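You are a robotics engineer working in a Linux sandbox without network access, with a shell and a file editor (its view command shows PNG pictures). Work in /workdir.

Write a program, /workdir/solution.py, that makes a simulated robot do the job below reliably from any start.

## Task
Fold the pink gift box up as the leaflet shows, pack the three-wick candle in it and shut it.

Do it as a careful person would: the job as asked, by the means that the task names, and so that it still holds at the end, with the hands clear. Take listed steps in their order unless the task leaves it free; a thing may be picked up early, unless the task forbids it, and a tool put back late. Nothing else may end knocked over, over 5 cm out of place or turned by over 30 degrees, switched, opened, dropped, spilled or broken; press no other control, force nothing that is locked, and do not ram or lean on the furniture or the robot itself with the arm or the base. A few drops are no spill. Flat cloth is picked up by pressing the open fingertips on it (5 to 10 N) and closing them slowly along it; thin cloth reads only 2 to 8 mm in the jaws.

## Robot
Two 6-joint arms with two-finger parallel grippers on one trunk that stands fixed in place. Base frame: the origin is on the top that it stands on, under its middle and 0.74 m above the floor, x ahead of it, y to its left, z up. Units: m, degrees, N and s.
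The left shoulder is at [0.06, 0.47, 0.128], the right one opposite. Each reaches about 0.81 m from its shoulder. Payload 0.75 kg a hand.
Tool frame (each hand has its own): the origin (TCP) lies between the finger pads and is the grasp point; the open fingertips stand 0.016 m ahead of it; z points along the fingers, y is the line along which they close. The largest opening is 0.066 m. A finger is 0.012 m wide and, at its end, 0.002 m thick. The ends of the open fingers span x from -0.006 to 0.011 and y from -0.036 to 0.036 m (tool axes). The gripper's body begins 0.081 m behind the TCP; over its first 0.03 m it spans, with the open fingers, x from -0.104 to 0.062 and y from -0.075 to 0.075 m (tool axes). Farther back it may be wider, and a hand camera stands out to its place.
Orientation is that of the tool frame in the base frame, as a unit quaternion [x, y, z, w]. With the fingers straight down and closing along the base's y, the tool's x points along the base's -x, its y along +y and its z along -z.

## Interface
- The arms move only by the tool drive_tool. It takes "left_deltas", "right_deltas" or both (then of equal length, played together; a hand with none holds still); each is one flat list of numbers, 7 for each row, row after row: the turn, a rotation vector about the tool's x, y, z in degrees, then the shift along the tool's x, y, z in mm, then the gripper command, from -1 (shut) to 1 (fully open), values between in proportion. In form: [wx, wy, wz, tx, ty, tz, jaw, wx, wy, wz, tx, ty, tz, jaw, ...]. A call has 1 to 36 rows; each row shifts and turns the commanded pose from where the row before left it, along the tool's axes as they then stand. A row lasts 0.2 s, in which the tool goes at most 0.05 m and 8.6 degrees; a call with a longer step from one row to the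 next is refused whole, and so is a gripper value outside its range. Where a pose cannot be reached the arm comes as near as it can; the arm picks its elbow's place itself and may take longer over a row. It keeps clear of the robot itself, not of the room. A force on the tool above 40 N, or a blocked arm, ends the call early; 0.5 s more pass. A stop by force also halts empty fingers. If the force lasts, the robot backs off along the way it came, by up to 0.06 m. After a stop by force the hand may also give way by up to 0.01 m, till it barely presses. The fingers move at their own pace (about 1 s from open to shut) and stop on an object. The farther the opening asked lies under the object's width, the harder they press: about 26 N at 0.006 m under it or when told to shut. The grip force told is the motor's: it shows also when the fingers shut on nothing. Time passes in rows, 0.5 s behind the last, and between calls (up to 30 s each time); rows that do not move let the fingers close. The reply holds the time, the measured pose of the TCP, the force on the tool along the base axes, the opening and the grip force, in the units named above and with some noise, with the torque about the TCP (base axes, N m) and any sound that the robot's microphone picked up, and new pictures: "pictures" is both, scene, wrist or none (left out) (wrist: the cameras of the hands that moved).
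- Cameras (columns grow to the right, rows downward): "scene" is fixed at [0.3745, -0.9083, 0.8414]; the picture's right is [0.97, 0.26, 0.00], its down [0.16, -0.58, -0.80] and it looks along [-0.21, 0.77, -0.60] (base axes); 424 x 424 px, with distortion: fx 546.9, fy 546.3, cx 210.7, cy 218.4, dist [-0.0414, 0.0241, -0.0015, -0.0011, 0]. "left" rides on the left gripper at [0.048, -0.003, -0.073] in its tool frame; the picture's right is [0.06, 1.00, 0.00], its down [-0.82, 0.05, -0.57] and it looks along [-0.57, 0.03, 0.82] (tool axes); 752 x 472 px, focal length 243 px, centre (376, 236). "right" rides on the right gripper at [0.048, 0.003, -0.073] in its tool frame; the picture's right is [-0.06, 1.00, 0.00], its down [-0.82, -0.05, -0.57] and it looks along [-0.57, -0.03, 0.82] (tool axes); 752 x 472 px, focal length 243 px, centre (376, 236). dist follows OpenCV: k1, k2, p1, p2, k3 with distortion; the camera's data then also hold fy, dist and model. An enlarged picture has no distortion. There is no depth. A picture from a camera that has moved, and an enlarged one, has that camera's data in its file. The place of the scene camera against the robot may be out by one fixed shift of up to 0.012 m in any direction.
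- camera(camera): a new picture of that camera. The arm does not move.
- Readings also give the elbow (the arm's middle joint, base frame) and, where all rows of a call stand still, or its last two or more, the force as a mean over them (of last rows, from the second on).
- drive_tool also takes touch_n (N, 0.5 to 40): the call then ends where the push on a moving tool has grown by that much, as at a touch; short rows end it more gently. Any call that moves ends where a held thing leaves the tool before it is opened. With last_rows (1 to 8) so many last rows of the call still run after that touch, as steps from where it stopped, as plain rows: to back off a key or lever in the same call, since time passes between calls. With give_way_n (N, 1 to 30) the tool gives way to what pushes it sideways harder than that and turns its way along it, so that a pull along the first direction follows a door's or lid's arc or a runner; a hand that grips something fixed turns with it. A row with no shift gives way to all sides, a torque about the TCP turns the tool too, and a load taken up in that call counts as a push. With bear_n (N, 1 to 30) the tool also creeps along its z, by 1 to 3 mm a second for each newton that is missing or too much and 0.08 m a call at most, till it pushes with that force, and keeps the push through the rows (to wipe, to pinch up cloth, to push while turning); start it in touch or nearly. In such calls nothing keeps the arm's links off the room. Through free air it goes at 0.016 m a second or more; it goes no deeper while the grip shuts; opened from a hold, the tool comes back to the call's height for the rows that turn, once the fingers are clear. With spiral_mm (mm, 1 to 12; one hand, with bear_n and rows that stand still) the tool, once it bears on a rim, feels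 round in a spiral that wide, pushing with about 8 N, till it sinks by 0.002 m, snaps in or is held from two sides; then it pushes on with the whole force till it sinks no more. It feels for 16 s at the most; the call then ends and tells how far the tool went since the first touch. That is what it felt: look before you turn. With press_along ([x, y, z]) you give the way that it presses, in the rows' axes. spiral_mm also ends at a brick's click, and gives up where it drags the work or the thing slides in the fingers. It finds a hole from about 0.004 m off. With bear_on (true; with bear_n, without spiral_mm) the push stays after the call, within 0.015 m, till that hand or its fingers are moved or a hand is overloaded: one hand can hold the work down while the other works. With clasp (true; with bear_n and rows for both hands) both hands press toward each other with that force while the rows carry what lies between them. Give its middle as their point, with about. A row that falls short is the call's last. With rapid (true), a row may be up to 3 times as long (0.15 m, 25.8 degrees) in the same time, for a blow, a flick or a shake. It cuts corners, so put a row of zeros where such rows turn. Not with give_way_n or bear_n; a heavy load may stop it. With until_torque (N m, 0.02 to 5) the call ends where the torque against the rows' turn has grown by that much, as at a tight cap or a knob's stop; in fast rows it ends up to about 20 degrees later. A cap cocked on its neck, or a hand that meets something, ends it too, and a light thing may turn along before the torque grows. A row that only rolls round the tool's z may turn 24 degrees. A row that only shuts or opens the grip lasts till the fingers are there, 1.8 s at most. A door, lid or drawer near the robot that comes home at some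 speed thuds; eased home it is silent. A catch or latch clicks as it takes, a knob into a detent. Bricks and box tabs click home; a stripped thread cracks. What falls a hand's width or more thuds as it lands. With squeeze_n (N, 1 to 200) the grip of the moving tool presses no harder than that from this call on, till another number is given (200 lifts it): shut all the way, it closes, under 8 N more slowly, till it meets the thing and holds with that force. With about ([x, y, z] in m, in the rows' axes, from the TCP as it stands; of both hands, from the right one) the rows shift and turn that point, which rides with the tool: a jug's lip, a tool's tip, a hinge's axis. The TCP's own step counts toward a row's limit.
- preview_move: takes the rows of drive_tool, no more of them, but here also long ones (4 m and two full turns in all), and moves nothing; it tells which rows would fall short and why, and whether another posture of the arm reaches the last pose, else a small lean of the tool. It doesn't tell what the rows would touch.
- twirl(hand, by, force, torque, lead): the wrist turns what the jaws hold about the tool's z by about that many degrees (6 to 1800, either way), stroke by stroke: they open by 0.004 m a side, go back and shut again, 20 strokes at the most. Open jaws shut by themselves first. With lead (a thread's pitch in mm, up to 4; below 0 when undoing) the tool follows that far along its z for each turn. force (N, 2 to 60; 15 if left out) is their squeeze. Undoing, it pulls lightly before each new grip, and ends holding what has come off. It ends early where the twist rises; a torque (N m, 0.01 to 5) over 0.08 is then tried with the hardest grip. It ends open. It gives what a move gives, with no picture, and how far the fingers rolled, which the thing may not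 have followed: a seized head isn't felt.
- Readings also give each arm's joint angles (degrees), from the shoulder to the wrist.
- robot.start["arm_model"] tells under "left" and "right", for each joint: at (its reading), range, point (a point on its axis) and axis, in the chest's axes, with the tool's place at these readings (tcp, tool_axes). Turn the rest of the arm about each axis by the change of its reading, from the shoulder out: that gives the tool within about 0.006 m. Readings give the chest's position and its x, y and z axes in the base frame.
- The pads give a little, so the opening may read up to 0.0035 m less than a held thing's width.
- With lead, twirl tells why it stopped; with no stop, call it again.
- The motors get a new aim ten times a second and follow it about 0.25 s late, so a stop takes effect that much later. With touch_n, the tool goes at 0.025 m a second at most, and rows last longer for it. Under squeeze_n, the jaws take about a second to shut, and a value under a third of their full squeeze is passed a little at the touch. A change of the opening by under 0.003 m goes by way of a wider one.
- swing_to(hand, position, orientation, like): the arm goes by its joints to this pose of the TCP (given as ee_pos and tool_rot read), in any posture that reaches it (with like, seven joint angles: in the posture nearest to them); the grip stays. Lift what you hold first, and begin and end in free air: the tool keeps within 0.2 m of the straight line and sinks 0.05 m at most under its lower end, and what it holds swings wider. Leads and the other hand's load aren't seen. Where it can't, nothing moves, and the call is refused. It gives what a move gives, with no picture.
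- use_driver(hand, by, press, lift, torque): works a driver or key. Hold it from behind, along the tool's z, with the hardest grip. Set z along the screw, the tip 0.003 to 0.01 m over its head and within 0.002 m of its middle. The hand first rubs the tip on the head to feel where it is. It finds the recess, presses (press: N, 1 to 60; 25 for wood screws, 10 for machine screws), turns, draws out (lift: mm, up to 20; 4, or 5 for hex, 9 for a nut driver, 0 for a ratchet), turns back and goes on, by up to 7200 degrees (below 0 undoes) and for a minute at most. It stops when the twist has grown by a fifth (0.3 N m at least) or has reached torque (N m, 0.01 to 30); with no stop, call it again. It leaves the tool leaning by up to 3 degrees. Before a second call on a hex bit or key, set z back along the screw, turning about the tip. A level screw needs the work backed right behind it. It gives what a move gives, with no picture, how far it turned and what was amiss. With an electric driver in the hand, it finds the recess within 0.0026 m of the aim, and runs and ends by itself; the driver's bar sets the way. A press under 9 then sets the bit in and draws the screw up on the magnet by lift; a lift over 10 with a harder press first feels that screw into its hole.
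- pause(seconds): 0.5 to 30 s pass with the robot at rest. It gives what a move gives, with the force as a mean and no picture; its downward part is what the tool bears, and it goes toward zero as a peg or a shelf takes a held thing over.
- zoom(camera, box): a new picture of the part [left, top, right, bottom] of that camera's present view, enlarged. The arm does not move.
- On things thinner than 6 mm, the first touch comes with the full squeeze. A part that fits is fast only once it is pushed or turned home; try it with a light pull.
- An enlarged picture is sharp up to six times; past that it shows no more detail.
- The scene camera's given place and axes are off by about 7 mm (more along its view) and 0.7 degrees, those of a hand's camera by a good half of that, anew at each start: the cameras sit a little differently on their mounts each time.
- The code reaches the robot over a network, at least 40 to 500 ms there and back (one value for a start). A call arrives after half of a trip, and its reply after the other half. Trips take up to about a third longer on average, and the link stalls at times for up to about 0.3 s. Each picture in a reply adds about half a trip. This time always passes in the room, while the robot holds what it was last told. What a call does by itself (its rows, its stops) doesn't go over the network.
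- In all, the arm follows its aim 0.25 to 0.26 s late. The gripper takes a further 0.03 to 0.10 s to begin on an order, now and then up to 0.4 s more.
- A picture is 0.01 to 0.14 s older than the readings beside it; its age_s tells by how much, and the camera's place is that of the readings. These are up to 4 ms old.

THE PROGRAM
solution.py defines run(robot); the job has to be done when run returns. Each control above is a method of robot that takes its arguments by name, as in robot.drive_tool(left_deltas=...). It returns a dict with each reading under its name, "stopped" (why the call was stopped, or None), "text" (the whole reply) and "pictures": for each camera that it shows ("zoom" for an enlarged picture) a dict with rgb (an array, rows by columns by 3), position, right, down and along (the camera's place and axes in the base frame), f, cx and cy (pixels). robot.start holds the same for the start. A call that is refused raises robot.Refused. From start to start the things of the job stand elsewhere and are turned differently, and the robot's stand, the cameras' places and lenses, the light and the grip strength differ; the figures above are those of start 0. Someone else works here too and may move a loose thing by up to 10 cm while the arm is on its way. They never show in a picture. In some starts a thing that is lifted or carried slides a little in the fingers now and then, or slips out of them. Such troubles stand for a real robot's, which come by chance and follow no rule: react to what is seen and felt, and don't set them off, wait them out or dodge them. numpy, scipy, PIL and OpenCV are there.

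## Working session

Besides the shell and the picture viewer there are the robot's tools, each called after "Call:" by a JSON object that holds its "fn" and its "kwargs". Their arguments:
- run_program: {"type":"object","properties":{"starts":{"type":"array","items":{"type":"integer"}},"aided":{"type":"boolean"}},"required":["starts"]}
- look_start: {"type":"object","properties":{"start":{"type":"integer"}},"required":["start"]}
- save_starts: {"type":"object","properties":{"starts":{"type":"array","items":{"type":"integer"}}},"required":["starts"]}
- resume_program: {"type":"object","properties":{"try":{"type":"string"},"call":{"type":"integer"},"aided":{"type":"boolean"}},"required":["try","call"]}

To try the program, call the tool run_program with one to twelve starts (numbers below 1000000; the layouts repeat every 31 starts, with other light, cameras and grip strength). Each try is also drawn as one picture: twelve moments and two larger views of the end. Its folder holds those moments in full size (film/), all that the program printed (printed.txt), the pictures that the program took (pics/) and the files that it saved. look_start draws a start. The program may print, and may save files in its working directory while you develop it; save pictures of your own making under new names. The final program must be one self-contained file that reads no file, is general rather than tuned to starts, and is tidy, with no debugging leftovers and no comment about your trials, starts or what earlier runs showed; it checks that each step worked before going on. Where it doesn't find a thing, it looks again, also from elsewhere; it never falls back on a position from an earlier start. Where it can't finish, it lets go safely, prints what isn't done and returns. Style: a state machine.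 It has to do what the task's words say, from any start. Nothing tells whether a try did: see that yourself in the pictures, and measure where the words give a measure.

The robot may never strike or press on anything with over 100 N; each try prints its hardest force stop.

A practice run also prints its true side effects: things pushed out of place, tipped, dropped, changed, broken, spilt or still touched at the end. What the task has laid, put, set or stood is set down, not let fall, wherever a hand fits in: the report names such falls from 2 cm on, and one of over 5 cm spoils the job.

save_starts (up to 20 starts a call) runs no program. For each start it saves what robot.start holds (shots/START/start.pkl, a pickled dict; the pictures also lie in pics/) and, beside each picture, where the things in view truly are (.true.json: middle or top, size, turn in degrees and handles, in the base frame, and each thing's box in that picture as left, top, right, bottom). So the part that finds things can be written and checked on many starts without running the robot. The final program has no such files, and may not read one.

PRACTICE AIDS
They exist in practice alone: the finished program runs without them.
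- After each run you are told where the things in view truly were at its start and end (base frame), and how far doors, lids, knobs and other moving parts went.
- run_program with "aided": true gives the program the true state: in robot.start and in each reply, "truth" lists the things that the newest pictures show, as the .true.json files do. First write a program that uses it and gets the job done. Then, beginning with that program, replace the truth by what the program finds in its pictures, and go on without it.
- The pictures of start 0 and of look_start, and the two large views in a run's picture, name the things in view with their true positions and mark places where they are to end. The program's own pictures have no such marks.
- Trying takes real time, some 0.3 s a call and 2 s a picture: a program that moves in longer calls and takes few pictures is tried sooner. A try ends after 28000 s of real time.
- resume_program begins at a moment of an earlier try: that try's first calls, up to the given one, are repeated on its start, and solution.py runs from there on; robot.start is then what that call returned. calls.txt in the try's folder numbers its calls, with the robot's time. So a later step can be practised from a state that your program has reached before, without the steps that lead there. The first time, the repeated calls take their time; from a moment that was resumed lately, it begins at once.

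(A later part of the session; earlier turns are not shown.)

View /workdir/pics/ends.png

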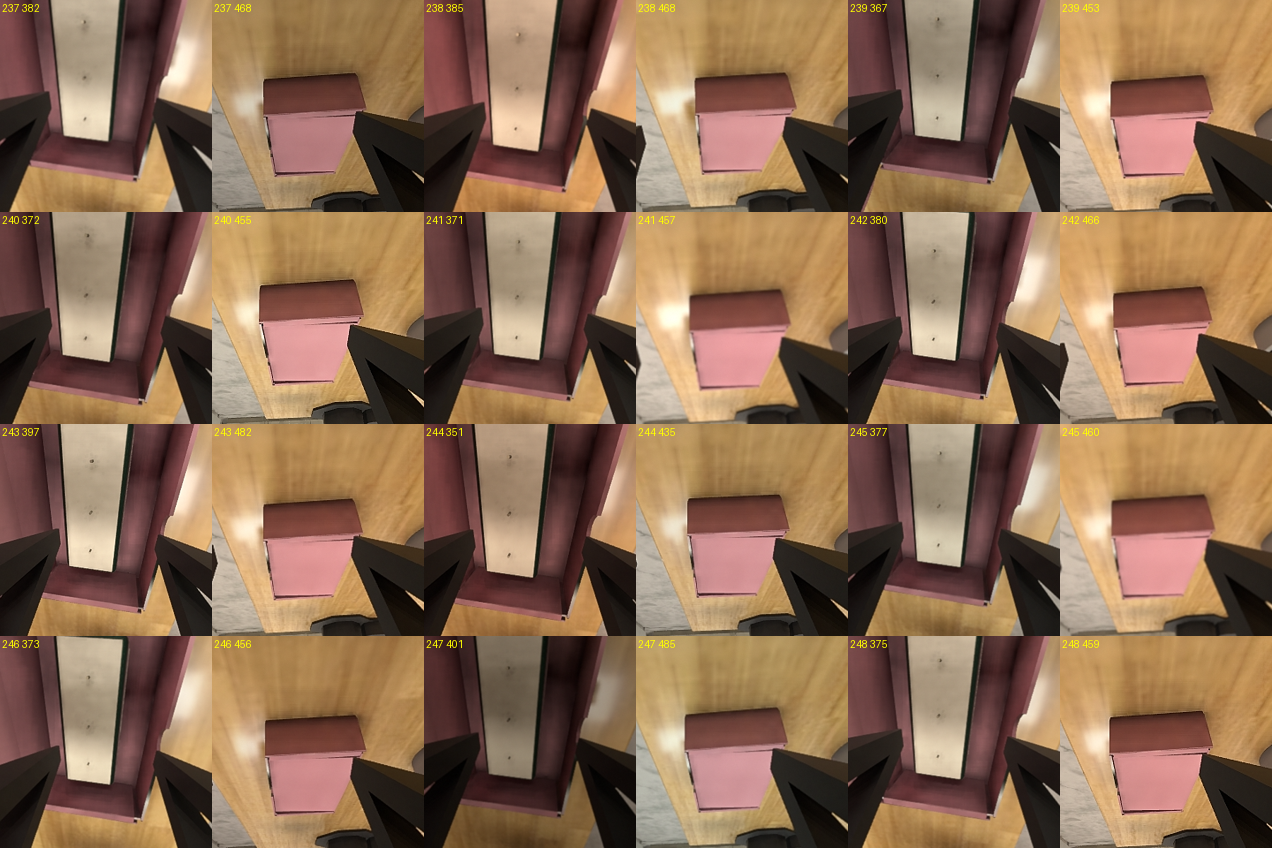

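```bash
cd /workdir; cmp solution.py sol_107.py && grep -n '#' solution.py | grep -v -- '-----' | cut -c1-140; grep -n 'open(\|truth\|pickle\|import ' solution.py
```

```text
1915:# Each state has a function that names the step, with its arguments, that the things as last seen still need, or
1916:# None once the state's goal is met. Every step ends with a look, so a step that has failed is named again.
7:import re
8:from collections import Counter
9:from contextlib import contextmanager
10:from dataclasses import dataclass, replace
11:from itertools import chain
13:import cv2
14:import numpy as np
15:from scipy.optimize import least_squares
16:from scipy.spatial.transform import Rotation
```

Call:
{"fn": "run_program", "kwargs": {"starts": [249,250,251,252,253,254,255,256,257,258,259,260]}}

```text
start 249: the program ran to its end; ended at 860 s after 406 calls; force stops 0; side effects: none; picture: runs/108_start249/film.png
truly, at the start (base frame, m): pink gift box middle [0.188, -0.005, 0.002], turned 80.0 degrees; three-wick candle middle [0.121, 0.293, 0.017], turned -174.0 degrees; pink gift box inside top [0.184, -0.004, 0.003], turned 80.0 degrees; pink gift box right inner wall middle [0.216, 0.167, 0.002], turned to 0.0 degrees (shut 90.0, open 0.0); pink gift box right wall top middle [0.211, 0.138, 0.002], turned to 0.0 degrees (shut 90.0, open 0.0); pink gift box right outer wall middle [0.207, 0.109, 0.002], turned to -0.0 degrees (shut 90.0, open 0.0); pink gift box right front ear middle [0.284, 0.089, 0.002], turned to -0.0 degrees (shut 90.0, open 0.0); pink gift box right back ear middle [0.127, 0.115, 0.002], turned to 0.0 degrees (shut 90.0, open 0.0); pink gift box left front ear middle [0.248, -0.125, 0.002], turned to -0.0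 degrees (shut 90.0, open 0.0); pink gift box left inner wall middle [0.159, -0.177, 0.002], turned to 0.0 degrees (shut 90.0, open 0.0); pink gift box left wall top middle [0.164, -0.148, 0.002], turned to 0.0 degrees (shut 90.0, open 0.0)
truly, at the end (base frame, m): pink gift box middle [0.212, -0.008, 0.001], turned 89.0 degrees; pink gift box left wall top middle [0.211, -0.093, 0.055], turned to 89.2 degrees (shut 90.0, open 0.0); pink gift box right wall top middle [0.213, 0.078, 0.055], turned to 89.2 degrees (shut 90.0, open 0.0); pink gift box left outer wall middle [0.211, -0.096, 0.028], turned to 89.5 degrees (shut 90.0, open 0.0); pink gift box left lid wing middle [0.211, -0.085, 0.033], turned to 88.8 degrees (shut 90.0, open 0.0); pink gift box left inner wall middle [0.211, -0.089, 0.029], turned to 90.0 degrees (shut 90.0, open 0.0); pink gift box right outer wall middle [0.213, 0.081, 0.028], turned to 89.5 degrees (shut 90.0, open 0.0); pink gift box right front ear middle [0.244, 0.077, 0.027], turned to 89.5 degrees (shut 90.0, open 0.0); pink gift box right lid wing middle [0.213, 0.07, 0.033], turned to 88.8 degrees (shut 90.0, open 0.0); pink gift box right inner wall middle [0.213, 0.074, 0.029], turned to 90.1 degrees (shut 90.0, open 0.0); pink gift box lid middle [0.212, -0.008, 0.052], turned to 91.1 degrees (shut 90.0, open 0.0); pink gift box front wall middle [0.266, -0.008, 0.028], turned to 89.0 degrees (shut 90.0, open 0.0); pink gift box tuck flap middle [0.263, -0.008, 0.027], turned to 88.4 degrees (shut 90.0, open 0.0); pink gift box back wall middle [0.159, -0.007, 0.028], turned to 91.4 degrees (shut 90.0, open 0.0)
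truly, parts that move: pink gift box right inner wall turns from 90 (shut) to 0 (open) degrees: 0 at the start, 0 to 109.3 on the way, 90.1 at the end; pink gift box right wall top turns from 90 (shut) to 0 (open) degrees: 0 at the start, 0 to 98.8 on the way, 89.2 at the end; pink gift box right outer wall turns from 90 (shut) to 0 (open) degrees: -0 at the start, -0.3 to 90.5 on the way, 89.5 at the end; pink gift box right front ear turns from 90 (shut) to 0 (open) degrees: -0 at the start, -2.1 to 163.2 on the way, 89.5 at the end; pink gift box right back ear turns from 90 (shut) to 0 (open) degrees: 0 at the start, -39 to 152.8 on the way, 89.5 at the end; pink gift box left front ear turns from 90 (shut) to 0 (open) degrees: -0 at the start, -25.7 to 170.8 on the way, 89.5 at the end; pink gift box left inner wall turns from 90 (shut) to 0 (open) degrees: 0 at the start, 0 to 109.5 on the way, 90 at the end; pink gift box left wall top turns from 90 (shut) to 0 (open) degrees: 0 at the start, 0 to 98.3 on the way, 89.2 at the end
The candle is packed and the box is shut.

start 250: the program ran to its end; ended at 853 s after 400 calls; force stops 0; side effects: none; picture: runs/108_start250/film.png
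truly, at the start (base frame, m): pink gift box middle [0.148, 0.005, 0.002], turned 113.0 degrees; three-wick candle middle [0.073, 0.298, 0.017], turned -142.0 degrees; pink gift box inside top [0.144, 0.003, 0.003], turned 113.0 degrees; pink gift box right front ear middle [0.178, 0.135, 0.002], turned to -0.0 degrees (shut 90.0, open 0.0); pink gift box left inner wall middle [0.215, -0.156, 0.002], turned to 0.0 degrees (shut 90.0, open 0.0); pink gift box right inner wall middle [0.08, 0.165, 0.002], turned to 0.0 degrees (shut 90.0, open 0.0); pink gift box right wall top middle [0.091, 0.138, 0.002], turned to 0.0 degrees (shut 90.0, open 0.0); pink gift box right outer wall middle [0.103, 0.111, 0.002], turned to -0.0 degrees (shut 90.0, open 0.0); pink gift box front wall middle [0.221, 0.036, 0.002], turned to 0.0 degrees (shut 90.0, open 0.0); pink gift box left wall top middle [0.204, -0.129, 0.002], turned to 0.0 degrees (shut 90.0, open 0.0)
truly, at the end (base frame, m): pink gift box middle [0.21, -0.004, 0.001], turned 91.0 degrees; pink gift box left wall top middle [0.212, -0.09, 0.055], turned to 88.8 degrees (shut 90.0, open 0.0); pink gift box right wall top middle [0.209, 0.081, 0.055], turned to 88.4 degrees (shut 90.0, open 0.0); pink gift box left outer wall middle [0.212, -0.093, 0.028], turned to 89.5 degrees (shut 90.0, open 0.0); pink gift box left front ear middle [0.243, -0.089, 0.027], turned to 89.5 degrees (shut 90.0, open 0.0); pink gift box right front ear middle [0.24, 0.081, 0.027], turned to 89.5 degrees (shut 90.0, open 0.0); pink gift box right outer wall middle [0.209, 0.084, 0.028], turned to 89.5 degrees (shut 90.0, open 0.0); pink gift box left lid wing middle [0.212, -0.082, 0.033], turned to 88.8 degrees (shut 90.0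, open 0.0); pink gift box left inner wall middle [0.212, -0.086, 0.029], turned to 90.4 degrees (shut 90.0, open 0.0); pink gift box right lid wing middle [0.209, 0.073, 0.033], turned to 88.8 degrees (shut 90.0, open 0.0); pink gift box right inner wall middle [0.209, 0.077, 0.029], turned to 90.9 degrees (shut 90.0, open 0.0); pink gift box lid middle [0.21, -0.004, 0.052], turned to 91.1 degrees (shut 90.0, open 0.0); pink gift box front wall middle [0.265, -0.003, 0.028], turned to 89.0 degrees (shut 90.0, open 0.0); pink gift box tuck flap middle [0.262, -0.003, 0.027], turned to 88.4 degrees (shut 90.0, open 0.0); pink gift box back wall middle [0.157, -0.005, 0.028], turned to 91.4 degrees (shut 90.0, open 0.0)
truly, parts that move: pink gift box right front ear turns from 90 (shut) to 0 (open) degrees: -0 at the start, -1.5 to 166.5 on the way, 89.5 at the end; pink gift box left inner wall turns from 90 (shut) to 0 (open) degrees: 0 at the start, 0 to 109.4 on the way, 90.4 at the end; pink gift box right inner wall turns from 90 (shut) to 0 (open) degrees: 0 at the start, 0 to 109.1 on the way, 90.9 at the end; pink gift box right wall top turns from 90 (shut) to 0 (open) degrees: 0 at the start, 0 to 98.5 on the way, 88.4 at the end; pink gift box right outer wall turns from 90 (shut) to 0 (open) degrees: -0 at the start, -0.2 to 90.5 on the way, 89.5 at the end; pink gift box front wall turns from 90 (shut) to 0 (open) degrees: 0 at the start, 0 to 136.7 on the way, 89 at the end; pink gift box left wall top turns from 90 (shut) to 0 (open) degrees: 0 at the start, 0 to 98.4 on the way, 88.8 at the end; pink gift box right back ear turns from 90 (shut) to 0 (open) degrees: 0 at the start, -38.5 to 150.6 on the way, 89.5 at the end
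The candle is packed and the box is shut.

start 251: the program ran to its end; ended at 915 s after 404 calls; force stops 1, the hardest at 40 N; side effects: none; picture: runs/108_start251/film.png
truly, at the start (base frame, m): pink gift box middle [0.131, 0.004, 0.002], turned 99.0 degrees; three-wick candle middle [0.195, 0.259, 0.017], turned -40.0 degrees; pink gift box inside top [0.127, 0.004, 0.003], turned 99.0 degrees; pink gift box right front ear middle [0.192, 0.124, 0.002], turned to -0.0 degrees (shut 90.0, open 0.0); pink gift box right inner wall middle [0.103, 0.176, 0.002], turned to 0.0 degrees (shut 90.0, open 0.0); pink gift box right wall top middle [0.108, 0.147, 0.002], turned to 0.0 degrees (shut 90.0, open 0.0); pink gift box right outer wall middle [0.112, 0.118, 0.002], turned to -0.0 degrees (shut 90.0, open 0.0); pink gift box left inner wall middle [0.159, -0.167, 0.002], turned to 0.0 degrees (shut 90.0, open 0.0); pink gift box front wall middle [0.21, 0.017, 0.002], turned to 0.0 degrees (shut 90.0, open 0.0)
truly, at the end (base frame, m): pink gift box middle [0.221, -0.006, 0.001], turned 89.0 degrees; pink gift box left wall top middle [0.22, -0.091, 0.055], turned to 79.8 degrees (shut 90.0, open 0.0); pink gift box right wall top middle [0.222, 0.079, 0.055], turned to 88.6 degrees (shut 90.0, open 0.0); pink gift box left front ear middle [0.251, -0.092, 0.027], turned to 89.5 degrees (shut 90.0, open 0.0); pink gift box left outer wall middle [0.22, -0.095, 0.028], turned to 89.6 degrees (shut 90.0, open 0.0); pink gift box left inner wall middle [0.22, -0.088, 0.03], turned to 99.3 degrees (shut 90.0, open 0.0); pink gift box left lid wing middle [0.22, -0.084, 0.033], turned to 88.8 degrees (shut 90.0, open 0.0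); pink gift box right outer wall middle [0.222, 0.082, 0.028], turned to 89.5 degrees (shut 90.0, open 0.0); pink gift box right lid wing middle [0.222, 0.071, 0.033], turned to 88.8 degrees (shut 90.0, open 0.0); pink gift box right inner wall middle [0.222, 0.075, 0.029], turned to 90.6 degrees (shut 90.0, open 0.0); pink gift box lid middle [0.221, -0.006, 0.052], turned to 91.1 degrees (shut 90.0, open 0.0); pink gift box front wall middle [0.275, -0.007, 0.028], turned to 89.0 degrees (shut 90.0, open 0.0); pink gift box tuck flap middle [0.272, -0.007, 0.027], turned to 88.4 degrees (shut 90.0, open 0.0); pink gift box back wall middle [0.168, -0.005, 0.028], turned to 91.4 degrees (shut 90.0, open 0.0)
truly, parts that move: pink gift box right front ear turns from 90 (shut) to 0 (open) degrees: -0 at the start, -1.6 to 165.1 on the way, 89.5 at the end; pink gift box right inner wall turns from 90 (shut) to 0 (open) degrees: 0 at the start, 0 to 107.6 on the way, 90.6 at the end; pink gift box right wall top turns from 90 (shut) to 0 (open) degrees: 0 at the start, 0 to 92.3 on the way, 88.6 at the end; pink gift box right outer wall turns from 90 (shut) to 0 (open) degrees: -0 at the start, -0.1 to 90.5 on the way, 89.5 at the end; pink gift box left inner wall turns from 90 (shut) to 0 (open) degrees: 0 at the start, -7.9 to 110 on the way, 99.3 at the end; pink gift box front wall turns from 90 (shut) to 0 (open) degrees: 0 at the start, 0 to 137.2 on the way, 89 at the end; pink gift box right back ear turns from 90 (shut) to 0 (open) degrees: 0 at the start, -45.7 to 155.7 on the way, 89.5 at the end; pink gift box back wall turns from 90 (shut) to 0 (open) degrees: -0 at the start, -0 to 152.5 on the way, 91.4 at the end
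The candle is packed and the box is shut.

start 252: the program ran to its end; ended at 880 s after 416 calls; force stops 0; side effects: none; picture: runs/108_start252/film.png
truly, at the start (base frame, m): pink gift box middle [0.222, -0.018, 0.002], turned 64.0 degrees; three-wick candle middle [0.203, 0.263, 0.017], turned -61.0 degrees; pink gift box inside top [0.219, -0.017, 0.003], turned 64.0 degrees; pink gift box front wall middle [0.294, -0.053, 0.002], turned to 0.0 degrees (shut 90.0, open 0.0); pink gift box right front ear middle [0.341, 0.045, 0.002], turned to -0.0 degrees (shut 90.0, open 0.0); pink gift box left front ear middle [0.246, -0.151, 0.002], turned to -0.0 degrees (shut 90.0, open 0.0); pink gift box right outer wall middle [0.272, 0.085, 0.002], turned to -0.0 degrees (shut 90.0, open 0.0); pink gift box right inner wall middle [0.298, 0.138, 0.002], turned to 0.0 degrees (shut 90.0, open 0.0); pink gift box right wall top middle [0.285, 0.112, 0.002], turned to 0.0 degrees (shut 90.0, open 0.0); pink gift box left outer wall middle [0.172, -0.122, 0.002], turned to -0.0 degrees (shut 90.0, open 0.0); pink gift box back wall middle [0.15, 0.017, 0.002], turned to -0.0 degrees (shut 90.0, open 0.0); pink gift box left wall top middle [0.159, -0.149, 0.002], turned to 0.0 degrees (shut 90.0, open 0.0); pink gift box left inner wall middle [0.146, -0.175, 0.002], turned to 0.0 degrees (shut 90.0, open 0.0); pink gift box left back ear middle [0.104, -0.081, 0.002], turned to 0.0 degrees (shut 90.0, open 0.0); pink gift box right lid wing middle [0.12, 0.138, 0.002], turned to 0.0 degrees (shut 90.0, open 0.0); pink gift box lid middle [0.079, 0.051, 0.002], turned to -0.0 degrees (shut 90.0, open 0.0)
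truly, at the end (base frame, m): pink gift box middle [0.219, -0.008, 0.001], turned 90.0 degrees; pink gift box left wall top middle [0.219, -0.093, 0.054], turned to 89.7 degrees (shut 90.0, open 0.0); pink gift box right wall top middle [0.22, 0.077, 0.054], turned to 90.0 degrees (shut 90.0, open 0.0); pink gift box left outer wall middle [0.219, -0.097, 0.028], turned to 89.5 degrees (shut 90.0, open 0.0); pink gift box left lid wing middle [0.219, -0.085, 0.033], turned to 88.8 degrees (shut 90.0, open 0.0); pink gift box left inner wall middle [0.219, -0.089, 0.028], turned to 89.6 degrees (shut 90.0, open 0.0); pink gift box right outer wall middle [0.22, 0.081, 0.028], turned to 89.5 degrees (shut 90.0, open 0.0); pink gift box right front ear middle [0.25, 0.077, 0.027], turned to 89.5 degrees (shut 90.0, open 0.0); pink gift box right lid wing middle [0.219, 0.069, 0.033], turned to 88.8 degrees (shut 90.0, open 0.0); pink gift box right inner wall middle [0.22, 0.073, 0.028], turned to 89.2 degrees (shut 90.0, open 0.0); pink gift box lid middle [0.219, -0.008, 0.052], turned to 91.1 degrees (shut 90.0, open 0.0); pink gift box front wall middle [0.274, -0.008, 0.028], turned to 89.0 degrees (shut 90.0, open 0.0); pink gift box tuck flap middle [0.271, -0.008, 0.027], turned to 88.4 degrees (shut 90.0, open 0.0); pink gift box back wall middle [0.166, -0.008, 0.028], turned to 91.4 degrees (shut 90.0, open 0.0)
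truly, parts that move: pink gift box front wall turns from 90 (shut) to 0 (open) degrees: 0 at the start, -0.2 to 136.9 on the way, 89 at the end; pink gift box right front ear turns from 90 (shut) to 0 (open) degrees: -0 at the start, -1.4 to 165.9 on the way, 89.5 at the end; pink gift box left front ear turns from 90 (shut) to 0 (open) degrees: -0 at the start, -26 to 169.6 on the way, 89.5 at the end; pink gift box right outer wall turns from 90 (shut) to 0 (open) degrees: -0 at the start, -0.2 to 90.5 on the way, 89.5 at the end; pink gift box right inner wall turns from 90 (shut) to 0 (open) degrees: 0 at the start, -0.1 to 110.7 on the way, 89.2 at the end; pink gift box right wall top turns from 90 (shut) to 0 (open) degrees: 0 at the start, 0 to 98.8 on the way, 90 at the end; pink gift box left outer wall turns from 90 (shut) to 0 (open) degrees: -0 at the start, -0.1 to 90.5 on the way, 89.5 at the end; pink gift box back wall turns from 90 (shut) to 0 (open) degrees: -0 at the start, -0 to 152.9 on the way, 91.4 at the end
The candle is packed and the box is shut.

start 253: the program ran to its end; ended at 971 s after 406 calls; force stops 0; side effects: none; picture: runs/108_start253/film.png
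truly, at the start (base frame, m): pink gift box middle [0.183, 0.041, 0.002], turned 54.0 degrees; three-wick candle middle [0.11, 0.261, 0.019], turned -103.0 degrees; pink gift box inside top [0.18, 0.043, 0.003], turned 54.0 degrees; pink gift box front wall middle [0.248, -0.006, 0.002], turned to 0.0 degrees (shut 90.0, open 0.0); pink gift box right front ear middle [0.311, 0.082, 0.002], turned to 0.0 degrees (shut 90.0, open 0.0); pink gift box right outer wall middle [0.251, 0.134, 0.002], turned to 0.0 degrees (shut 90.0, open 0.0); pink gift box left front ear middle [0.184, -0.094, 0.002], turned to 0.0 degrees (shut 90.0, open 0.0); pink gift box right wall top middle [0.268, 0.158, 0.002], turned to -0.0 degrees (shut 90.0, open 0.0); pink gift box right inner wall middle [0.286, 0.182, 0.002], turned to -0.0 degrees (shut 90.0, open 0.0); pink gift box left outer wall middle [0.116, -0.052, 0.002], turned to -0.0 degrees (shut 90.0, open 0.0); pink gift box back wall middle [0.118, 0.088, 0.002], turned to -0.0 degrees (shut 90.0, open 0.0); pink gift box right back ear middle [0.183, 0.175, 0.002], turned to 0.0 degrees (shut 90.0, open 0.0); pink gift box left wall top middle [0.098, -0.077, 0.002], turned to -0.0 degrees (shut 90.0, open 0.0); pink gift box left back ear middle [0.056, -0.001, 0.002], turned to -0.0 degrees (shut 90.0, open 0.0); pink gift box left inner wall middle [0.081, -0.1, 0.002], turned to -0.0 degrees (shut 90.0, open 0.0); pink gift box lid middle [0.054, 0.134, 0.002], turned to -0.0 degrees (shut 90.0, open 0.0)
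truly, at the end (base frame, m): pink gift box middle [0.205, -0.01, 0.001], turned 88.0 degrees; pink gift box left wall top middle [0.202, -0.095, 0.054], turned to 89.7 degrees (shut 90.0, open 0.0); pink gift box right wall top middle [0.209, 0.075, 0.054], turned to 90.2 degrees (shut 90.0, open 0.0); pink gift box left outer wall middle [0.202, -0.098, 0.028], turned to 89.5 degrees (shut 90.0, open 0.0); pink gift box left lid wing middle [0.202, -0.087, 0.033], turned to 88.8 degrees (shut 90.0, open 0.0); pink gift box left inner wall middle [0.202, -0.091, 0.028], turned to 89.5 degrees (shut 90.0, open 0.0); pink gift box right outer wall middle [0.209, 0.079, 0.028], turned to 89.5 degrees (shut 90.0, open 0.0); pink gift box right front ear middle [0.239, 0.074, 0.027], turned to 89.5 degrees (shut 90.0, open 0.0); pink gift box right lid wing middle [0.208, 0.068, 0.033], turned to 88.8 degrees (shut 90.0, open 0.0); pink gift box right inner wall middle [0.208, 0.072, 0.028], turned to 89.0 degrees (shut 90.0, open 0.0); pink gift box lid middle [0.205, -0.01, 0.052], turned to 91.1 degrees (shut 90.0, open 0.0); pink gift box front wall middle [0.26, -0.012, 0.028], turned to 89.0 degrees (shut 90.0, open 0.0); pink gift box tuck flap middle [0.257, -0.012, 0.027], turned to 88.4 degrees (shut 90.0, open 0.0); pink gift box back wall middle [0.152, -0.008, 0.028], turned to 91.4 degrees (shut 90.0, open 0.0)
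truly, parts that move: pink gift box front wall turns from 90 (shut) to 0 (open) degrees: 0 at the start, 0 to 137.3 on the way, 89 at the end; pink gift box right front ear turns from 90 (shut) to 0 (open) degrees: 0 at the start, -1.6 to 161.6 on the way, 89.5 at the end; pink gift box right outer wall turns from 90 (shut) to 0 (open) degrees: 0 at the start, -0.1 to 90.5 on the way, 89.5 at the end; pink gift box left front ear turns from 90 (shut) to 0 (open) degrees: 0 at the start, -26 to 165.5 on the way, 89.5 at the end; pink gift box right wall top turns from 90 (shut) to 0 (open) degrees: -0 at the start, -0 to 98.6 on the way, 90.2 at the end; pink gift box right inner wall turns from 90 (shut) to 0 (open) degrees: -0 at the start, -0.1 to 100.5 on the way, 89 at the end; pink gift box left outer wall turns from 90 (shut) to 0 (open) degrees: -0 at the start, -0.1 to 90.5 on the way, 89.5 at the end; pink gift box back wall turns from 90 (shut) to 0 (open) degrees: -0 at the start, -0 to 150.6 on the way, 91.4 at the end
The candle is packed and the box is shut.

start 254: the program ran to its end; ended at 996 s after 449 calls; force stops 0; side effects: none; picture: runs/108_start254/film.png
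truly, at the start (base frame, m): pink gift box middle [0.197, 0.041, 0.002], turned 58.0 degrees; three-wick candle middle [0.078, 0.297, 0.017], turned 7.0 degrees; pink gift box inside top [0.193, 0.043, 0.003], turned 58.0 degrees; pink gift box right inner wall middle [0.288, 0.189, 0.002], turned to 0.0 degrees (shut 90.0, open 0.0); pink gift box right wall top middle [0.273, 0.164, 0.002], turned to 0.0 degrees (shut 90.0, open 0.0); pink gift box right back ear middle [0.187, 0.175, 0.002], turned to 0.0 degrees (shut 90.0, open 0.0); pink gift box right outer wall middle [0.257, 0.139, 0.002], turned to -0.0 degrees (shut 90.0, open 0.0); pink gift box right lid wing middle [0.111, 0.207, 0.002], turned to 0.0 degrees (shut 90.0, open 0.0); pink gift box right front ear middle [0.321, 0.091, 0.002], turned to -0.0 degrees (shut 90.0, open 0.0); pink gift box back wall middle [0.128, 0.083, 0.002], turned to -0.0 degrees (shut 90.0, open 0.0); pink gift box lid middle [0.061, 0.125, 0.002], turned to -0.0 degrees (shut 90.0, open 0.0)
truly, at the end (base frame, m): pink gift box middle [0.213, -0.005, 0.001], turned 90.0 degrees; pink gift box left wall top middle [0.213, -0.09, 0.055], turned to 88.6 degrees (shut 90.0, open 0.0); pink gift box right wall top middle [0.213, 0.08, 0.054], turned to 89.9 degrees (shut 90.0, open 0.0); pink gift box left outer wall middle [0.213, -0.094, 0.028], turned to 89.5 degrees (shut 90.0, open 0.0); pink gift box left front ear middle [0.244, -0.09, 0.027], turned to 89.5 degrees (shut 90.0, open 0.0); pink gift box left lid wing middle [0.213, -0.083, 0.033], turned to 88.8 degrees (shut 90.0, open 0.0); pink gift box left inner wall middle [0.213, -0.087, 0.029], turned to 90.6 degrees (shut 90.0, open 0.0); pink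 gift box right outer wall middle [0.213, 0.083, 0.028], turned to 89.5 degrees (shut 90.0, open 0.0); pink gift box right lid wing middle [0.213, 0.072, 0.033], turned to 88.8 degrees (shut 90.0, open 0.0); pink gift box right inner wall middle [0.213, 0.076, 0.028], turned to 89.4 degrees (shut 90.0, open 0.0); pink gift box lid middle [0.213, -0.005, 0.052], turned to 91.1 degrees (shut 90.0, open 0.0); pink gift box front wall middle [0.267, -0.005, 0.028], turned to 89.0 degrees (shut 90.0, open 0.0); pink gift box tuck flap middle [0.264, -0.005, 0.027], turned to 88.4 degrees (shut 90.0, open 0.0); pink gift box back wall middle [0.16, -0.005, 0.028], turned to 91.4 degrees (shut 90.0, open 0.0)
truly, parts that move: pink gift box right inner wall turns from 90 (shut) to 0 (open) degrees: 0 at the start, -0.1 to 109 on the way, 89.4 at the end; pink gift box right wall top turns from 90 (shut) to 0 (open) degrees: 0 at the start, 0 to 99.2 on the way, 89.9 at the end; pink gift box right back ear turns from 90 (shut) to 0 (open) degrees: 0 at the start, -35.5 to 152.5 on the way, 89.5 at the end; pink gift box right outer wall turns from 90 (shut) to 0 (open) degrees: -0 at the start, -0.1 to 90.5 on the way, 89.5 at the end; pink gift box right lid wing turns from 90 (shut) to 0 (open) degrees: 0 at the start, -0.8 to 165.4 on the way, 88.8 at the end; pink gift box right front ear turns from 90 (shut) to 0 (open) degrees: -0 at the start, -1.9 to 167.6 on the way, 89.5 at the end; pink gift box back wall turns from 90 (shut) to 0 (open) degrees: -0 at the start, -0.1 to 152.3 on the way, 91.4 at the end; pink gift box lid turns from 90 (shut) to 0 (open) degrees: -0 at the start, -3.9 to 91.2 on the way, 91.1 at the end
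The candle is packed and the box is shut.

start 255: the program ran to its end; ended at 923 s after 407 calls; force stops 0; side effects: none; picture: runs/108_start255/film.png
truly, at the start (base frame, m): pink gift box middle [0.163, -0.07, 0.002], turned 112.0 degrees; three-wick candle middle [0.039, 0.225, 0.017], turned -162.0 degrees; pink gift box inside top [0.159, -0.071, 0.003], turned 112.0 degrees; pink gift box left front ear middle [0.277, -0.141, 0.002], turned to -0.0 degrees (shut 90.0, open 0.0); pink gift box front wall middle [0.237, -0.04, 0.002], turned to 0.0 degrees (shut 90.0, open 0.0); pink gift box left outer wall middle [0.206, -0.177, 0.002], turned to -0.0 degrees (shut 90.0, open 0.0); pink gift box left wall top middle [0.217, -0.204, 0.002], turned to 0.0 degrees (shut 90.0, open 0.0); pink gift box left inner wall middle [0.228, -0.231, 0.002], turned to 0.0 degrees (shut 90.0, open 0.0); pink gift box left back ear middle [0.13, -0.2, 0.002], turned to 0.0 degrees (shut 90.0, open 0.0); pink gift box right inner wall middle [0.097, 0.092, 0.002], turned to 0.0 degrees (shut 90.0, open 0.0); pink gift box back wall middle [0.088, -0.1, 0.002], turned to -0.0 degrees (shut 90.0, open 0.0); pink gift box left lid wing middle [0.05, -0.219, 0.002], turned to 0.0 degrees (shut 90.0, open 0.0); pink gift box lid middle [0.015, -0.13, 0.002], turned to -0.0 degrees (shut 90.0, open 0.0); pink gift box right lid wing middle [-0.022, -0.041, 0.002], turned to 0.0 degrees (shut 90.0, open 0.0)
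truly, at the end (base frame, m): pink gift box middle [0.219, -0.011, 0.001], turned 90.0 degrees; pink gift box left wall top middle [0.218, -0.096, 0.054], turned to 89.7 degrees (shut 90.0, open 0.0); pink gift box right wall top middle [0.219, 0.075, 0.054], turned to 90.0 degrees (shut 90.0, open 0.0); pink gift box left front ear middle [0.249, -0.096, 0.027], turned to 89.5 degrees (shut 90.0, open 0.0); pink gift box left outer wall middle [0.218, -0.099, 0.028], turned to 89.5 degrees (shut 90.0, open 0.0); pink gift box left lid wing middle [0.218, -0.088, 0.033], turned to 88.8 degrees (shut 90.0, open 0.0); pink gift box left inner wall middle [0.218, -0.092, 0.028], turned to 89.5 degrees (shut 90.0, open 0.0); pink gift box right outer wall middle [0.219, 0.078, 0.028], turned to 89.5 degrees (shut 90.0, open 0.0); pink gift box right front ear middle [0.25, 0.074, 0.027], turned to 89.5 degrees (shut 90.0, open 0.0); pink gift box right lid wing middle [0.219, 0.067, 0.033], turned to 88.8 degrees (shut 90.0, open 0.0); pink gift box right inner wall middle [0.219, 0.071, 0.028], turned to 89.3 degrees (shut 90.0, open 0.0); pink gift box lid middle [0.219, -0.011, 0.052], turned to 91.1 degrees (shut 90.0, open 0.0); pink gift box front wall middle [0.273, -0.011, 0.028], turned to 89.0 degrees (shut 90.0, open 0.0); pink gift box tuck flap middle [0.27, -0.011, 0.027], turned to 88.4 degrees (shut 90.0, open 0.0); pink gift box back wall middle [0.166, -0.01, 0.028], turned to 91.4 degrees (shut 90.0, open 0.0)
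truly, parts that move: pink gift box left front ear turns from 90 (shut) to 0 (open) degrees: -0 at the start, -25.8 to 166.1 on the way, 89.5 at the end; pink gift box front wall turns from 90 (shut) to 0 (open) degrees: 0 at the start, 0 to 137.5 on the way, 89 at the end; pink gift box left outer wall turns from 90 (shut) to 0 (open) degrees: -0 at the start, -0.1 to 90.5 on the way, 89.5 at the end; pink gift box left wall top turns from 90 (shut) to 0 (open) degrees: 0 at the start, 0 to 98.7 on the way, 89.7 at the end; pink gift box left inner wall turns from 90 (shut) to 0 (open) degrees: 0 at the start, 0 to 109.3 on the way, 89.5 at the end; pink gift box left back ear turns from 90 (shut) to 0 (open) degrees: 0 at the start, -53.3 to 148 on the way, 89.5 at the end; pink gift box right inner wall turns from 90 (shut) to 0 (open) degrees: 0 at the start, 0 to 107.7 on the way, 89.3 at the end; pink gift box back wall turns from 90 (shut) to 0 (open) degrees: -0 at the start, -0.1 to 154.9 on the way, 91.4 at the end
The candle is packed and the box is shut.

start 256: the program ran to its end; ended at 1014 s after 421 calls; force stops 2, the hardest at 40 N; side effects: none; picture: runs/108_start256/film.png
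truly, at the start (base frame, m): pink gift box middle [0.149, 0.124, 0.002], turned 59.0 degrees; three-wick candle middle [0.173, 0.327, 0.019], turned 158.0 degrees; pink gift box inside top [0.145, 0.126, 0.003], turned 59.0 degrees; pink gift box right inner wall middle [0.238, 0.274, 0.002], turned to 0.0 degrees (shut 90.0, open 0.0); pink gift box right wall top middle [0.223, 0.249, 0.002], turned to -0.0 degrees (shut 90.0, open 0.0); pink gift box right outer wall middle [0.208, 0.223, 0.002], turned to -0.0 degrees (shut 90.0, open 0.0); pink gift box right front ear middle [0.272, 0.177, 0.002], turned to -0.0 degrees (shut 90.0, open 0.0); pink gift box right back ear middle [0.136, 0.258, 0.002], turned to 0.0 degrees (shut 90.0, open 0.0); pink gift box right lid wing middle [0.06, 0.289, 0.002], turned to 0.0 degrees (shut 90.0, open 0.0); pink gift box front wall middle [0.217, 0.083, 0.002], turned to -0.0 degrees (shut 90.0, open 0.0); pink gift box back wall middle [0.079, 0.166, 0.002], turned to 0.0 degrees (shut 90.0, open 0.0); pink gift box lid middle [0.012, 0.206, 0.002], turned to -0.0 degrees (shut 90.0, open 0.0)
truly, at the end (base frame, m): pink gift box middle [0.214, -0.008, 0.001], turned 91.0 degrees; pink gift box left wall top middle [0.215, -0.094, 0.055], turned to 88.3 degrees (shut 90.0, open 0.0); pink gift box right wall top middle [0.213, 0.077, 0.055], turned to 88.3 degrees (shut 90.0, open 0.0); pink gift box left outer wall middle [0.215, -0.097, 0.028], turned to 89.5 degrees (shut 90.0, open 0.0); pink gift box left front ear middle [0.246, -0.093, 0.027], turned to 89.5 degrees (shut 90.0, open 0.0); pink gift box left lid wing middle [0.215, -0.086, 0.033], turned to 88.8 degrees (shut 90.0, open 0.0); pink gift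 box left inner wall middle [0.215, -0.09, 0.029], turned to 90.9 degrees (shut 90.0, open 0.0); pink gift box right front ear middle [0.244, 0.077, 0.027], turned to 89.5 degrees (shut 90.0, open 0.0); pink gift box right outer wall middle [0.213, 0.08, 0.028], turned to 89.5 degrees (shut 90.0, open 0.0); pink gift box right inner wall middle [0.213, 0.073, 0.029], turned to 91.0 degrees (shut 90.0, open 0.0); pink gift box right lid wing middle [0.213, 0.069, 0.033], turned to 89.3 degrees (shut 90.0, open 0.0); pink gift box lid middle [0.214, -0.008, 0.052], turned to 91.1 degrees (shut 90.0, open 0.0); pink gift box front wall middle [0.269, -0.008, 0.028], turned to 89.0 degrees (shut 90.0, open 0.0); pink gift box tuck flap middle [0.266, -0.008, 0.027], turned to 88.4 degrees (shut 90.0, open 0.0); pink gift box back wall middle [0.161, -0.009, 0.028], turned to 91.4 degrees (shut 90.0, open 0.0)
truly, parts that move: pink gift box right inner wall turns from 90 (shut) to 0 (open) degrees: 0 at the start, 0 to 107.7 on the way, 91 at the end; pink gift box right wall top turns from 90 (shut) to 0 (open) degrees: -0 at the start, -0 to 98.8 on the way, 88.3 at the end; pink gift box right outer wall turns from 90 (shut) to 0 (open) degrees: -0 at the start, -0.8 to 90.5 on the way, 89.5 at the end; pink gift box right front ear turns from 90 (shut) to 0 (open) degrees: -0 at the start, -1.8 to 165 on the way, 89.5 at the end; pink gift box right back ear turns from 90 (shut) to 0 (open) degrees: 0 at the start, -33.8 to 155.5 on the way, 89.5 at the end; pink gift box right lid wing turns from 90 (shut) to 0 (open) degrees: 0 at the start, 0 to 165.8 on the way, 89.3 at the end; pink gift box front wall turns from 90 (shut) to 0 (open) degrees: -0 at the start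, -0 to 137.3 on the way, 89 at the end; pink gift box back wall turns from 90 (shut) to 0 (open) degrees: 0 at the start, 0 to 151 on the way, 91.4 at the end
The candle is packed and the box is shut.

start 257: the program ran to its end; ended at 911 s after 454 calls; force stops 0; side effects: none; picture: runs/108_start257/film.png
truly, at the start (base frame, m): pink gift box middle [0.156, -0.062, 0.002], turned 66.0 degrees; three-wick candle middle [0.136, 0.343, 0.017], turned 17.0 degrees; pink gift box inside top [0.153, -0.06, 0.003], turned 66.0 degrees; pink gift box right front ear middle [0.273, 0.004, 0.002], turned to -0.0 degrees (shut 90.0, open 0.0); pink gift box front wall middle [0.229, -0.095, 0.002], turned to 0.0 degrees (shut 90.0, open 0.0); pink gift box right outer wall middle [0.204, 0.043, 0.002], turned to -0.0 degrees (shut 90.0, open 0.0); pink gift box right wall top middle [0.216, 0.07, 0.002], turned to 0.0 degrees (shut 90.0, open 0.0); pink gift box right inner wall middle [0.229, 0.096, 0.002], turned to 0.0 degrees (shut 90.0, open 0.0); pink gift box left front ear middle [0.184, -0.194, 0.002], turned to -0.0 degrees (shut 90.0, open 0.0); pink gift box right back ear middle [0.129, 0.069, 0.002], turned to 0.0 degrees (shut 90.0, open 0.0); pink gift box left outer wall middle [0.109, -0.167, 0.002], turned to -0.0 degrees (shut 90.0, open 0.0); pink gift box back wall middle [0.083, -0.029, 0.002], turned to -0.0 degrees (shut 90.0, open 0.0); pink gift box left wall top middle [0.097, -0.194, 0.002], turned to 0.0 degrees (shut 90.0, open 0.0); pink gift box left inner wall middle [0.084, -0.221, 0.002], turned to 0.0 degrees (shut 90.0, open 0.0); pink gift box left back ear middle [0.04, -0.128, 0.002], turned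 to 0.0 degrees (shut 90.0, open 0.0); pink gift box right lid wing middle [0.05, 0.092, 0.002], turned to 0.0 degrees (shut 90.0, open 0.0)
truly, at the end (base frame, m): pink gift box middle [0.215, -0.008, 0.001], turned 90.0 degrees; pink gift box left wall top middle [0.215, -0.094, 0.054], turned to 90.5 degrees (shut 90.0, open 0.0); pink gift box right wall top middle [0.216, 0.077, 0.054], turned to 90.8 degrees (shut 90.0, open 0.0); pink gift box left front ear middle [0.246, -0.094, 0.027], turned to 89.5 degrees (shut 90.0, open 0.0); pink gift box left outer wall middle [0.215, -0.097, 0.028], turned to 89.5 degrees (shut 90.0, open 0.0); pink gift box left lid wing middle [0.215, -0.086, 0.033], turned to 88.8 degrees (shut 90.0, open 0.0); pink gift box left inner wall middle [0.215, -0.09, 0.028], turned to 88.7 degrees (shut 90.0, open 0.0); pink gift box right front ear middle [0.247, 0.076, 0.027], turned to 89.5 degrees (shut 90.0, open 0.0); pink gift box right outer wall middle [0.216, 0.08, 0.028], turned to 89.5 degrees (shut 90.0, open 0.0); pink gift box right lid wing middle [0.216, 0.069, 0.033], turned to 88.8 degrees (shut 90.0, open 0.0); pink gift box right inner wall middle [0.216, 0.073, 0.028], turned to 88.5 degrees (shut 90.0, open 0.0); pink gift box lid middle [0.215, -0.008, 0.052], turned to 91.1 degrees (shut 90.0, open 0.0); pink gift box front wall middle [0.27, -0.009, 0.028], turned to 89.0 degrees (shut 90.0, open 0.0); pink gift box tuck flap middle [0.267, -0.009, 0.027], turned to 88.4 degrees (shut 90.0, open 0.0); pink gift box back wall middle [0.162, -0.008, 0.028], turned to 91.4 degrees (shut 90.0, open 0.0)
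truly, parts that move: pink gift box right front ear turns from 90 (shut) to 0 (open) degrees: -0 at the start, -1.5 to 164.1 on the way, 89.5 at the end; pink gift box front wall turns from 90 (shut) to 0 (open) degrees: 0 at the start, 0 to 137.2 on the way, 89 at the end; pink gift box right outer wall turns from 90 (shut) to 0 (open) degrees: -0 at the start, -0.8 to 90.5 on the way, 89.5 at the end; pink gift box right wall top turns from 90 (shut) to 0 (open) degrees: 0 at the start, 0 to 99 on the way, 90.8 at the end; pink gift box right inner wall turns from 90 (shut) to 0 (open) degrees: 0 at the start, -0.1 to 109.5 on the way, 88.5 at the end; pink gift box left front ear turns from 90 (shut) to 0 (open) degrees: -0 at the start, -26.3 to 167 on the way, 89.5 at the end; pink gift box right back ear turns from 90 (shut) to 0 (open) degrees: 0 at the start, -34 to 153.2 on the way, 89.5 at the end; pink gift box left outer wall turns from 90 (shut) to 0 (open) degrees: -0 at the start, -0.1 to 90.5 on the way, 89.5 at the end
The candle is packed and the box is shut.

start 258: the program ran to its end; ended at 854 s after 398 calls; force stops 0; side effects: none; picture: runs/108_start258/film.png
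truly, at the start (base frame, m): pink gift box middle [0.18, 0.045, 0.002], turned 111.0 degrees; three-wick candle middle [0.091, 0.285, 0.017], turned 37.0 degrees; pink gift box inside top [0.176, 0.043, 0.003], turned 111.0 degrees; pink gift box right front ear middle [0.215, 0.174, 0.002], turned to -0.0 degrees (shut 90.0, open 0.0); pink gift box right inner wall middle [0.118, 0.207, 0.002], turned to 0.0 degrees (shut 90.0, open 0.0); pink gift box right wall top middle [0.128, 0.18, 0.002], turned to 0.0 degrees (shut 90.0, open 0.0); pink gift box left inner wall middle [0.241, -0.118, 0.002], turned to 0.0 degrees (shut 90.0, open 0.0); pink gift box right outer wall middle [0.139, 0.152, 0.002], turned to -0.0 degrees (shut 90.0, open 0.0)
truly, at the end (base frame, m): pink gift box middle [0.22, -0.009, 0.001], turned 90.0 degrees; pink gift box left wall top middle [0.22, -0.094, 0.054], turned to 90.2 degrees (shut 90.0, open 0.0); pink gift box right wall top middle [0.22, 0.077, 0.055], turned to 88.7 degrees (shut 90.0, open 0.0); pink gift box left front ear middle [0.251, -0.094, 0.027], turned to 89.5 degrees (shut 90.0, open 0.0); pink gift box left outer wall middle [0.22, -0.097, 0.028], turned to 89.5 degrees (shut 90.0, open 0.0); pink gift box left lid wing middle [0.22, -0.086, 0.033], turned to 88.8 degrees (shut 90.0, open 0.0); pink gift box left inner wall middle [0.22, -0.09, 0.028], turned to 89.0 degrees (shut 90.0, open 0.0); pink gift box right front ear middle [0.251, 0.076, 0.027], turned to 89.5 degrees (shut 90.0, open 0.0); pink gift box right outer wall middle [0.22, 0.08, 0.028], turned to 89.5 degrees (shut 90.0, open 0.0); pink gift box right lid wing middle [0.22, 0.069, 0.033], turned to 88.8 degrees (shut 90.0,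 open 0.0); pink gift box right inner wall middle [0.22, 0.073, 0.029], turned to 90.5 degrees (shut 90.0, open 0.0); pink gift box lid middle [0.22, -0.009, 0.052], turned to 91.1 degrees (shut 90.0, open 0.0); pink gift box front wall middle [0.274, -0.009, 0.028], turned to 89.0 degrees (shut 90.0, open 0.0); pink gift box tuck flap middle [0.271, -0.009, 0.027], turned to 88.4 degrees (shut 90.0, open 0.0); pink gift box back wall middle [0.167, -0.009, 0.028], turned to 91.4 degrees (shut 90.0, open 0.0)
truly, parts that move: pink gift box right front ear turns from 90 (shut) to 0 (open) degrees: -0 at the start, -2.2 to 164.6 on the way, 89.5 at the end; pink gift box right inner wall turns from 90 (shut) to 0 (open) degrees: 0 at the start, 0 to 104.5 on the way, 90.5 at the end; pink gift box right wall top turns from 90 (shut) to 0 (open) degrees: 0 at the start, 0 to 99.1 on the way, 88.7 at the end; pink gift box left inner wall turns from 90 (shut) to 0 (open) degrees: 0 at the start, 0 to 106 on the way, 89 at the end; pink gift box right outer wall turns from 90 (shut) to 0 (open) degrees: -0 at the start, -0.1 to 90.5 on the way, 89.5 at the end; pink gift box front wall turns from 90 (shut) to 0 (open) degrees: 0 at the start, 0 to 138 on the way, 89 at the end; pink gift box right back ear turns from 90 (shut) to 0 (open) degrees: 0 at the start, -49.8 to 154.2 on the way, 89.5 at the end; pink gift box left front ear turns from 90 (shut) to 0 (open) degrees: -0 at the start, -25.9 to 165.4 on the way, 89.5 at the end
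The candle is packed and the box is shut.

start 259: the program ran to its end; ended at 823 s after 408 calls; force stops 0; side effects: none; picture: runs/108_start259/film.png
truly, at the start (base frame, m): pink gift box middle [0.198, -0.065, 0.002], turned 121.0 degrees; three-wick candle middle [0.241, 0.304, 0.017], turned 40.0 degrees; pink gift box inside top [0.194, -0.067, 0.003], turned 121.0 degrees; pink gift box front wall middle [0.266, -0.024, 0.002], turned to 0.0 degrees (shut 90.0, open 0.0); pink gift box left front ear middle [0.321, -0.117, 0.002], turned to -0.0 degrees (shut 90.0, open 0.0); pink gift box left outer wall middle [0.257, -0.164, 0.002], turned to -0.0 degrees (shut 90.0, open 0.0); pink gift box left wall top middle [0.272, -0.189, 0.002], turned to 0.0 degrees (shut 90.0, open 0.0); pink gift box left inner wall middle [0.287, -0.214, 0.002], turned to 0.0 degrees (shut 90.0, open 0.0); pink gift box right front ear middle [0.21, 0.069, 0.002], turned to -0.0 degrees (shut 90.0, open 0.0); pink gift box back wall middle [0.128, -0.106, 0.002], turned to -0.0 degrees (shut 90.0, open 0.0); pink gift box left back ear middle [0.185, -0.199, 0.002], turned to 0.0 degrees (shut 90.0, open 0.0); pink gift box right outer wall middle [0.139, 0.034, 0.002], turned to -0.0 degrees (shut 90.0, open 0.0); pink gift box right wall top middle [0.123, 0.059, 0.002], turned to 0.0 degrees (shut 90.0, open 0.0); pink gift box right back ear middle [0.074, -0.013, 0.002], turned to 0.0 degrees (shut 90.0, open 0.0); pink gift box right inner wall middle [0.108, 0.085, 0.002], turned to 0.0 degrees (shut 90.0, open 0.0); pink gift box lid middle [0.061, -0.147, 0.002], turned to -0.0 degrees (shut 90.0, open 0.0)
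truly, at the end (base frame, m): pink gift box middle [0.214, -0.005, 0.001], turned 90.0 degrees; pink gift box left wall top middle [0.213, -0.09, 0.055], turned to 88.8 degrees (shut 90.0, open 0.0); pink gift box right wall top middle [0.214, 0.08, 0.054], turned to 89.7 degrees (shut 90.0, open 0.0); pink gift box left outer wall middle [0.213, -0.093, 0.028], turned to 89.5 degrees (shut 90.0, open 0.0); pink gift box right outer wall middle [0.214, 0.084, 0.028], turned to 89.5 degrees (shut 90.0, open 0.0); pink gift box right front ear middle [0.245, 0.08, 0.027], turned to 89.4 degrees (shut 90.0, open 0.0); pink gift box left inner wall middle [0.213, -0.086, 0.029], turned to 90.4 degrees (shut 90.0, open 0.0); pink gift box right lid wing middle [0.214, 0.073, 0.033], turned to 88.8 degrees (shut 90.0, open 0.0); pink gift box right inner wall middle [0.214, 0.077, 0.028], turned to 89.6 degrees (shut 90.0, open 0.0); pink gift box lid middle [0.213, -0.005, 0.052], turned to 91.1 degrees (shut 90.0, open 0.0); pink gift box front wall middle [0.268, -0.005, 0.028], turned to 89.0 degrees (shut 90.0, open 0.0); pink gift box tuck flap middle [0.265, -0.005, 0.027], turned to 88.4 degrees (shut 90.0, open 0.0); pink gift box back wall middle [0.16, -0.004, 0.028], turned to 91.4 degrees (shut 90.0, open 0.0)
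truly, parts that move: pink gift box front wall turns from 90 (shut) to 0 (open) degrees: 0 at the start, 0 to 137.2 on the way, 89 at the end; pink gift box left front ear turns from 90 (shut) to 0 (open) degrees: -0 at the start, -26.9 to 164.8 on the way, 89.5 at the end; pink gift box left outer wall turns from 90 (shut) to 0 (open) degrees: -0 at the start, -0.1 to 90.5 on the way, 89.5 at the end; pink gift box left wall top turns from 90 (shut) to 0 (open) degrees: 0 at the start, 0 to 99 on the way, 88.8 at the end; pink gift box left inner wall turns from 90 (shut) to 0 (open) degrees: 0 at the start, -0.1 to 108.8 on the way, 90.4 at the end; pink gift box right front ear turns from 90 (shut) to 0 (open) degrees: -0 at the start, -1.5 to 161.9 on the way, 89.4 at the end; pink gift box back wall turns from 90 (shut) to 0 (open) degrees: -0 at the start, -0 to 151.7 on the way, 91.4 at the end; pink gift box left back ear turns from 90 (shut) to 0 (open) degrees: 0 at the start, -34.8 to 158.8 on the way, 89.5 at the end
The candle is packed and the box is shut.

start 260: the program ran to its end; ended at 1028 s after 415 calls; force stops 0; side effects: none; picture: runs/108_start260/film.png
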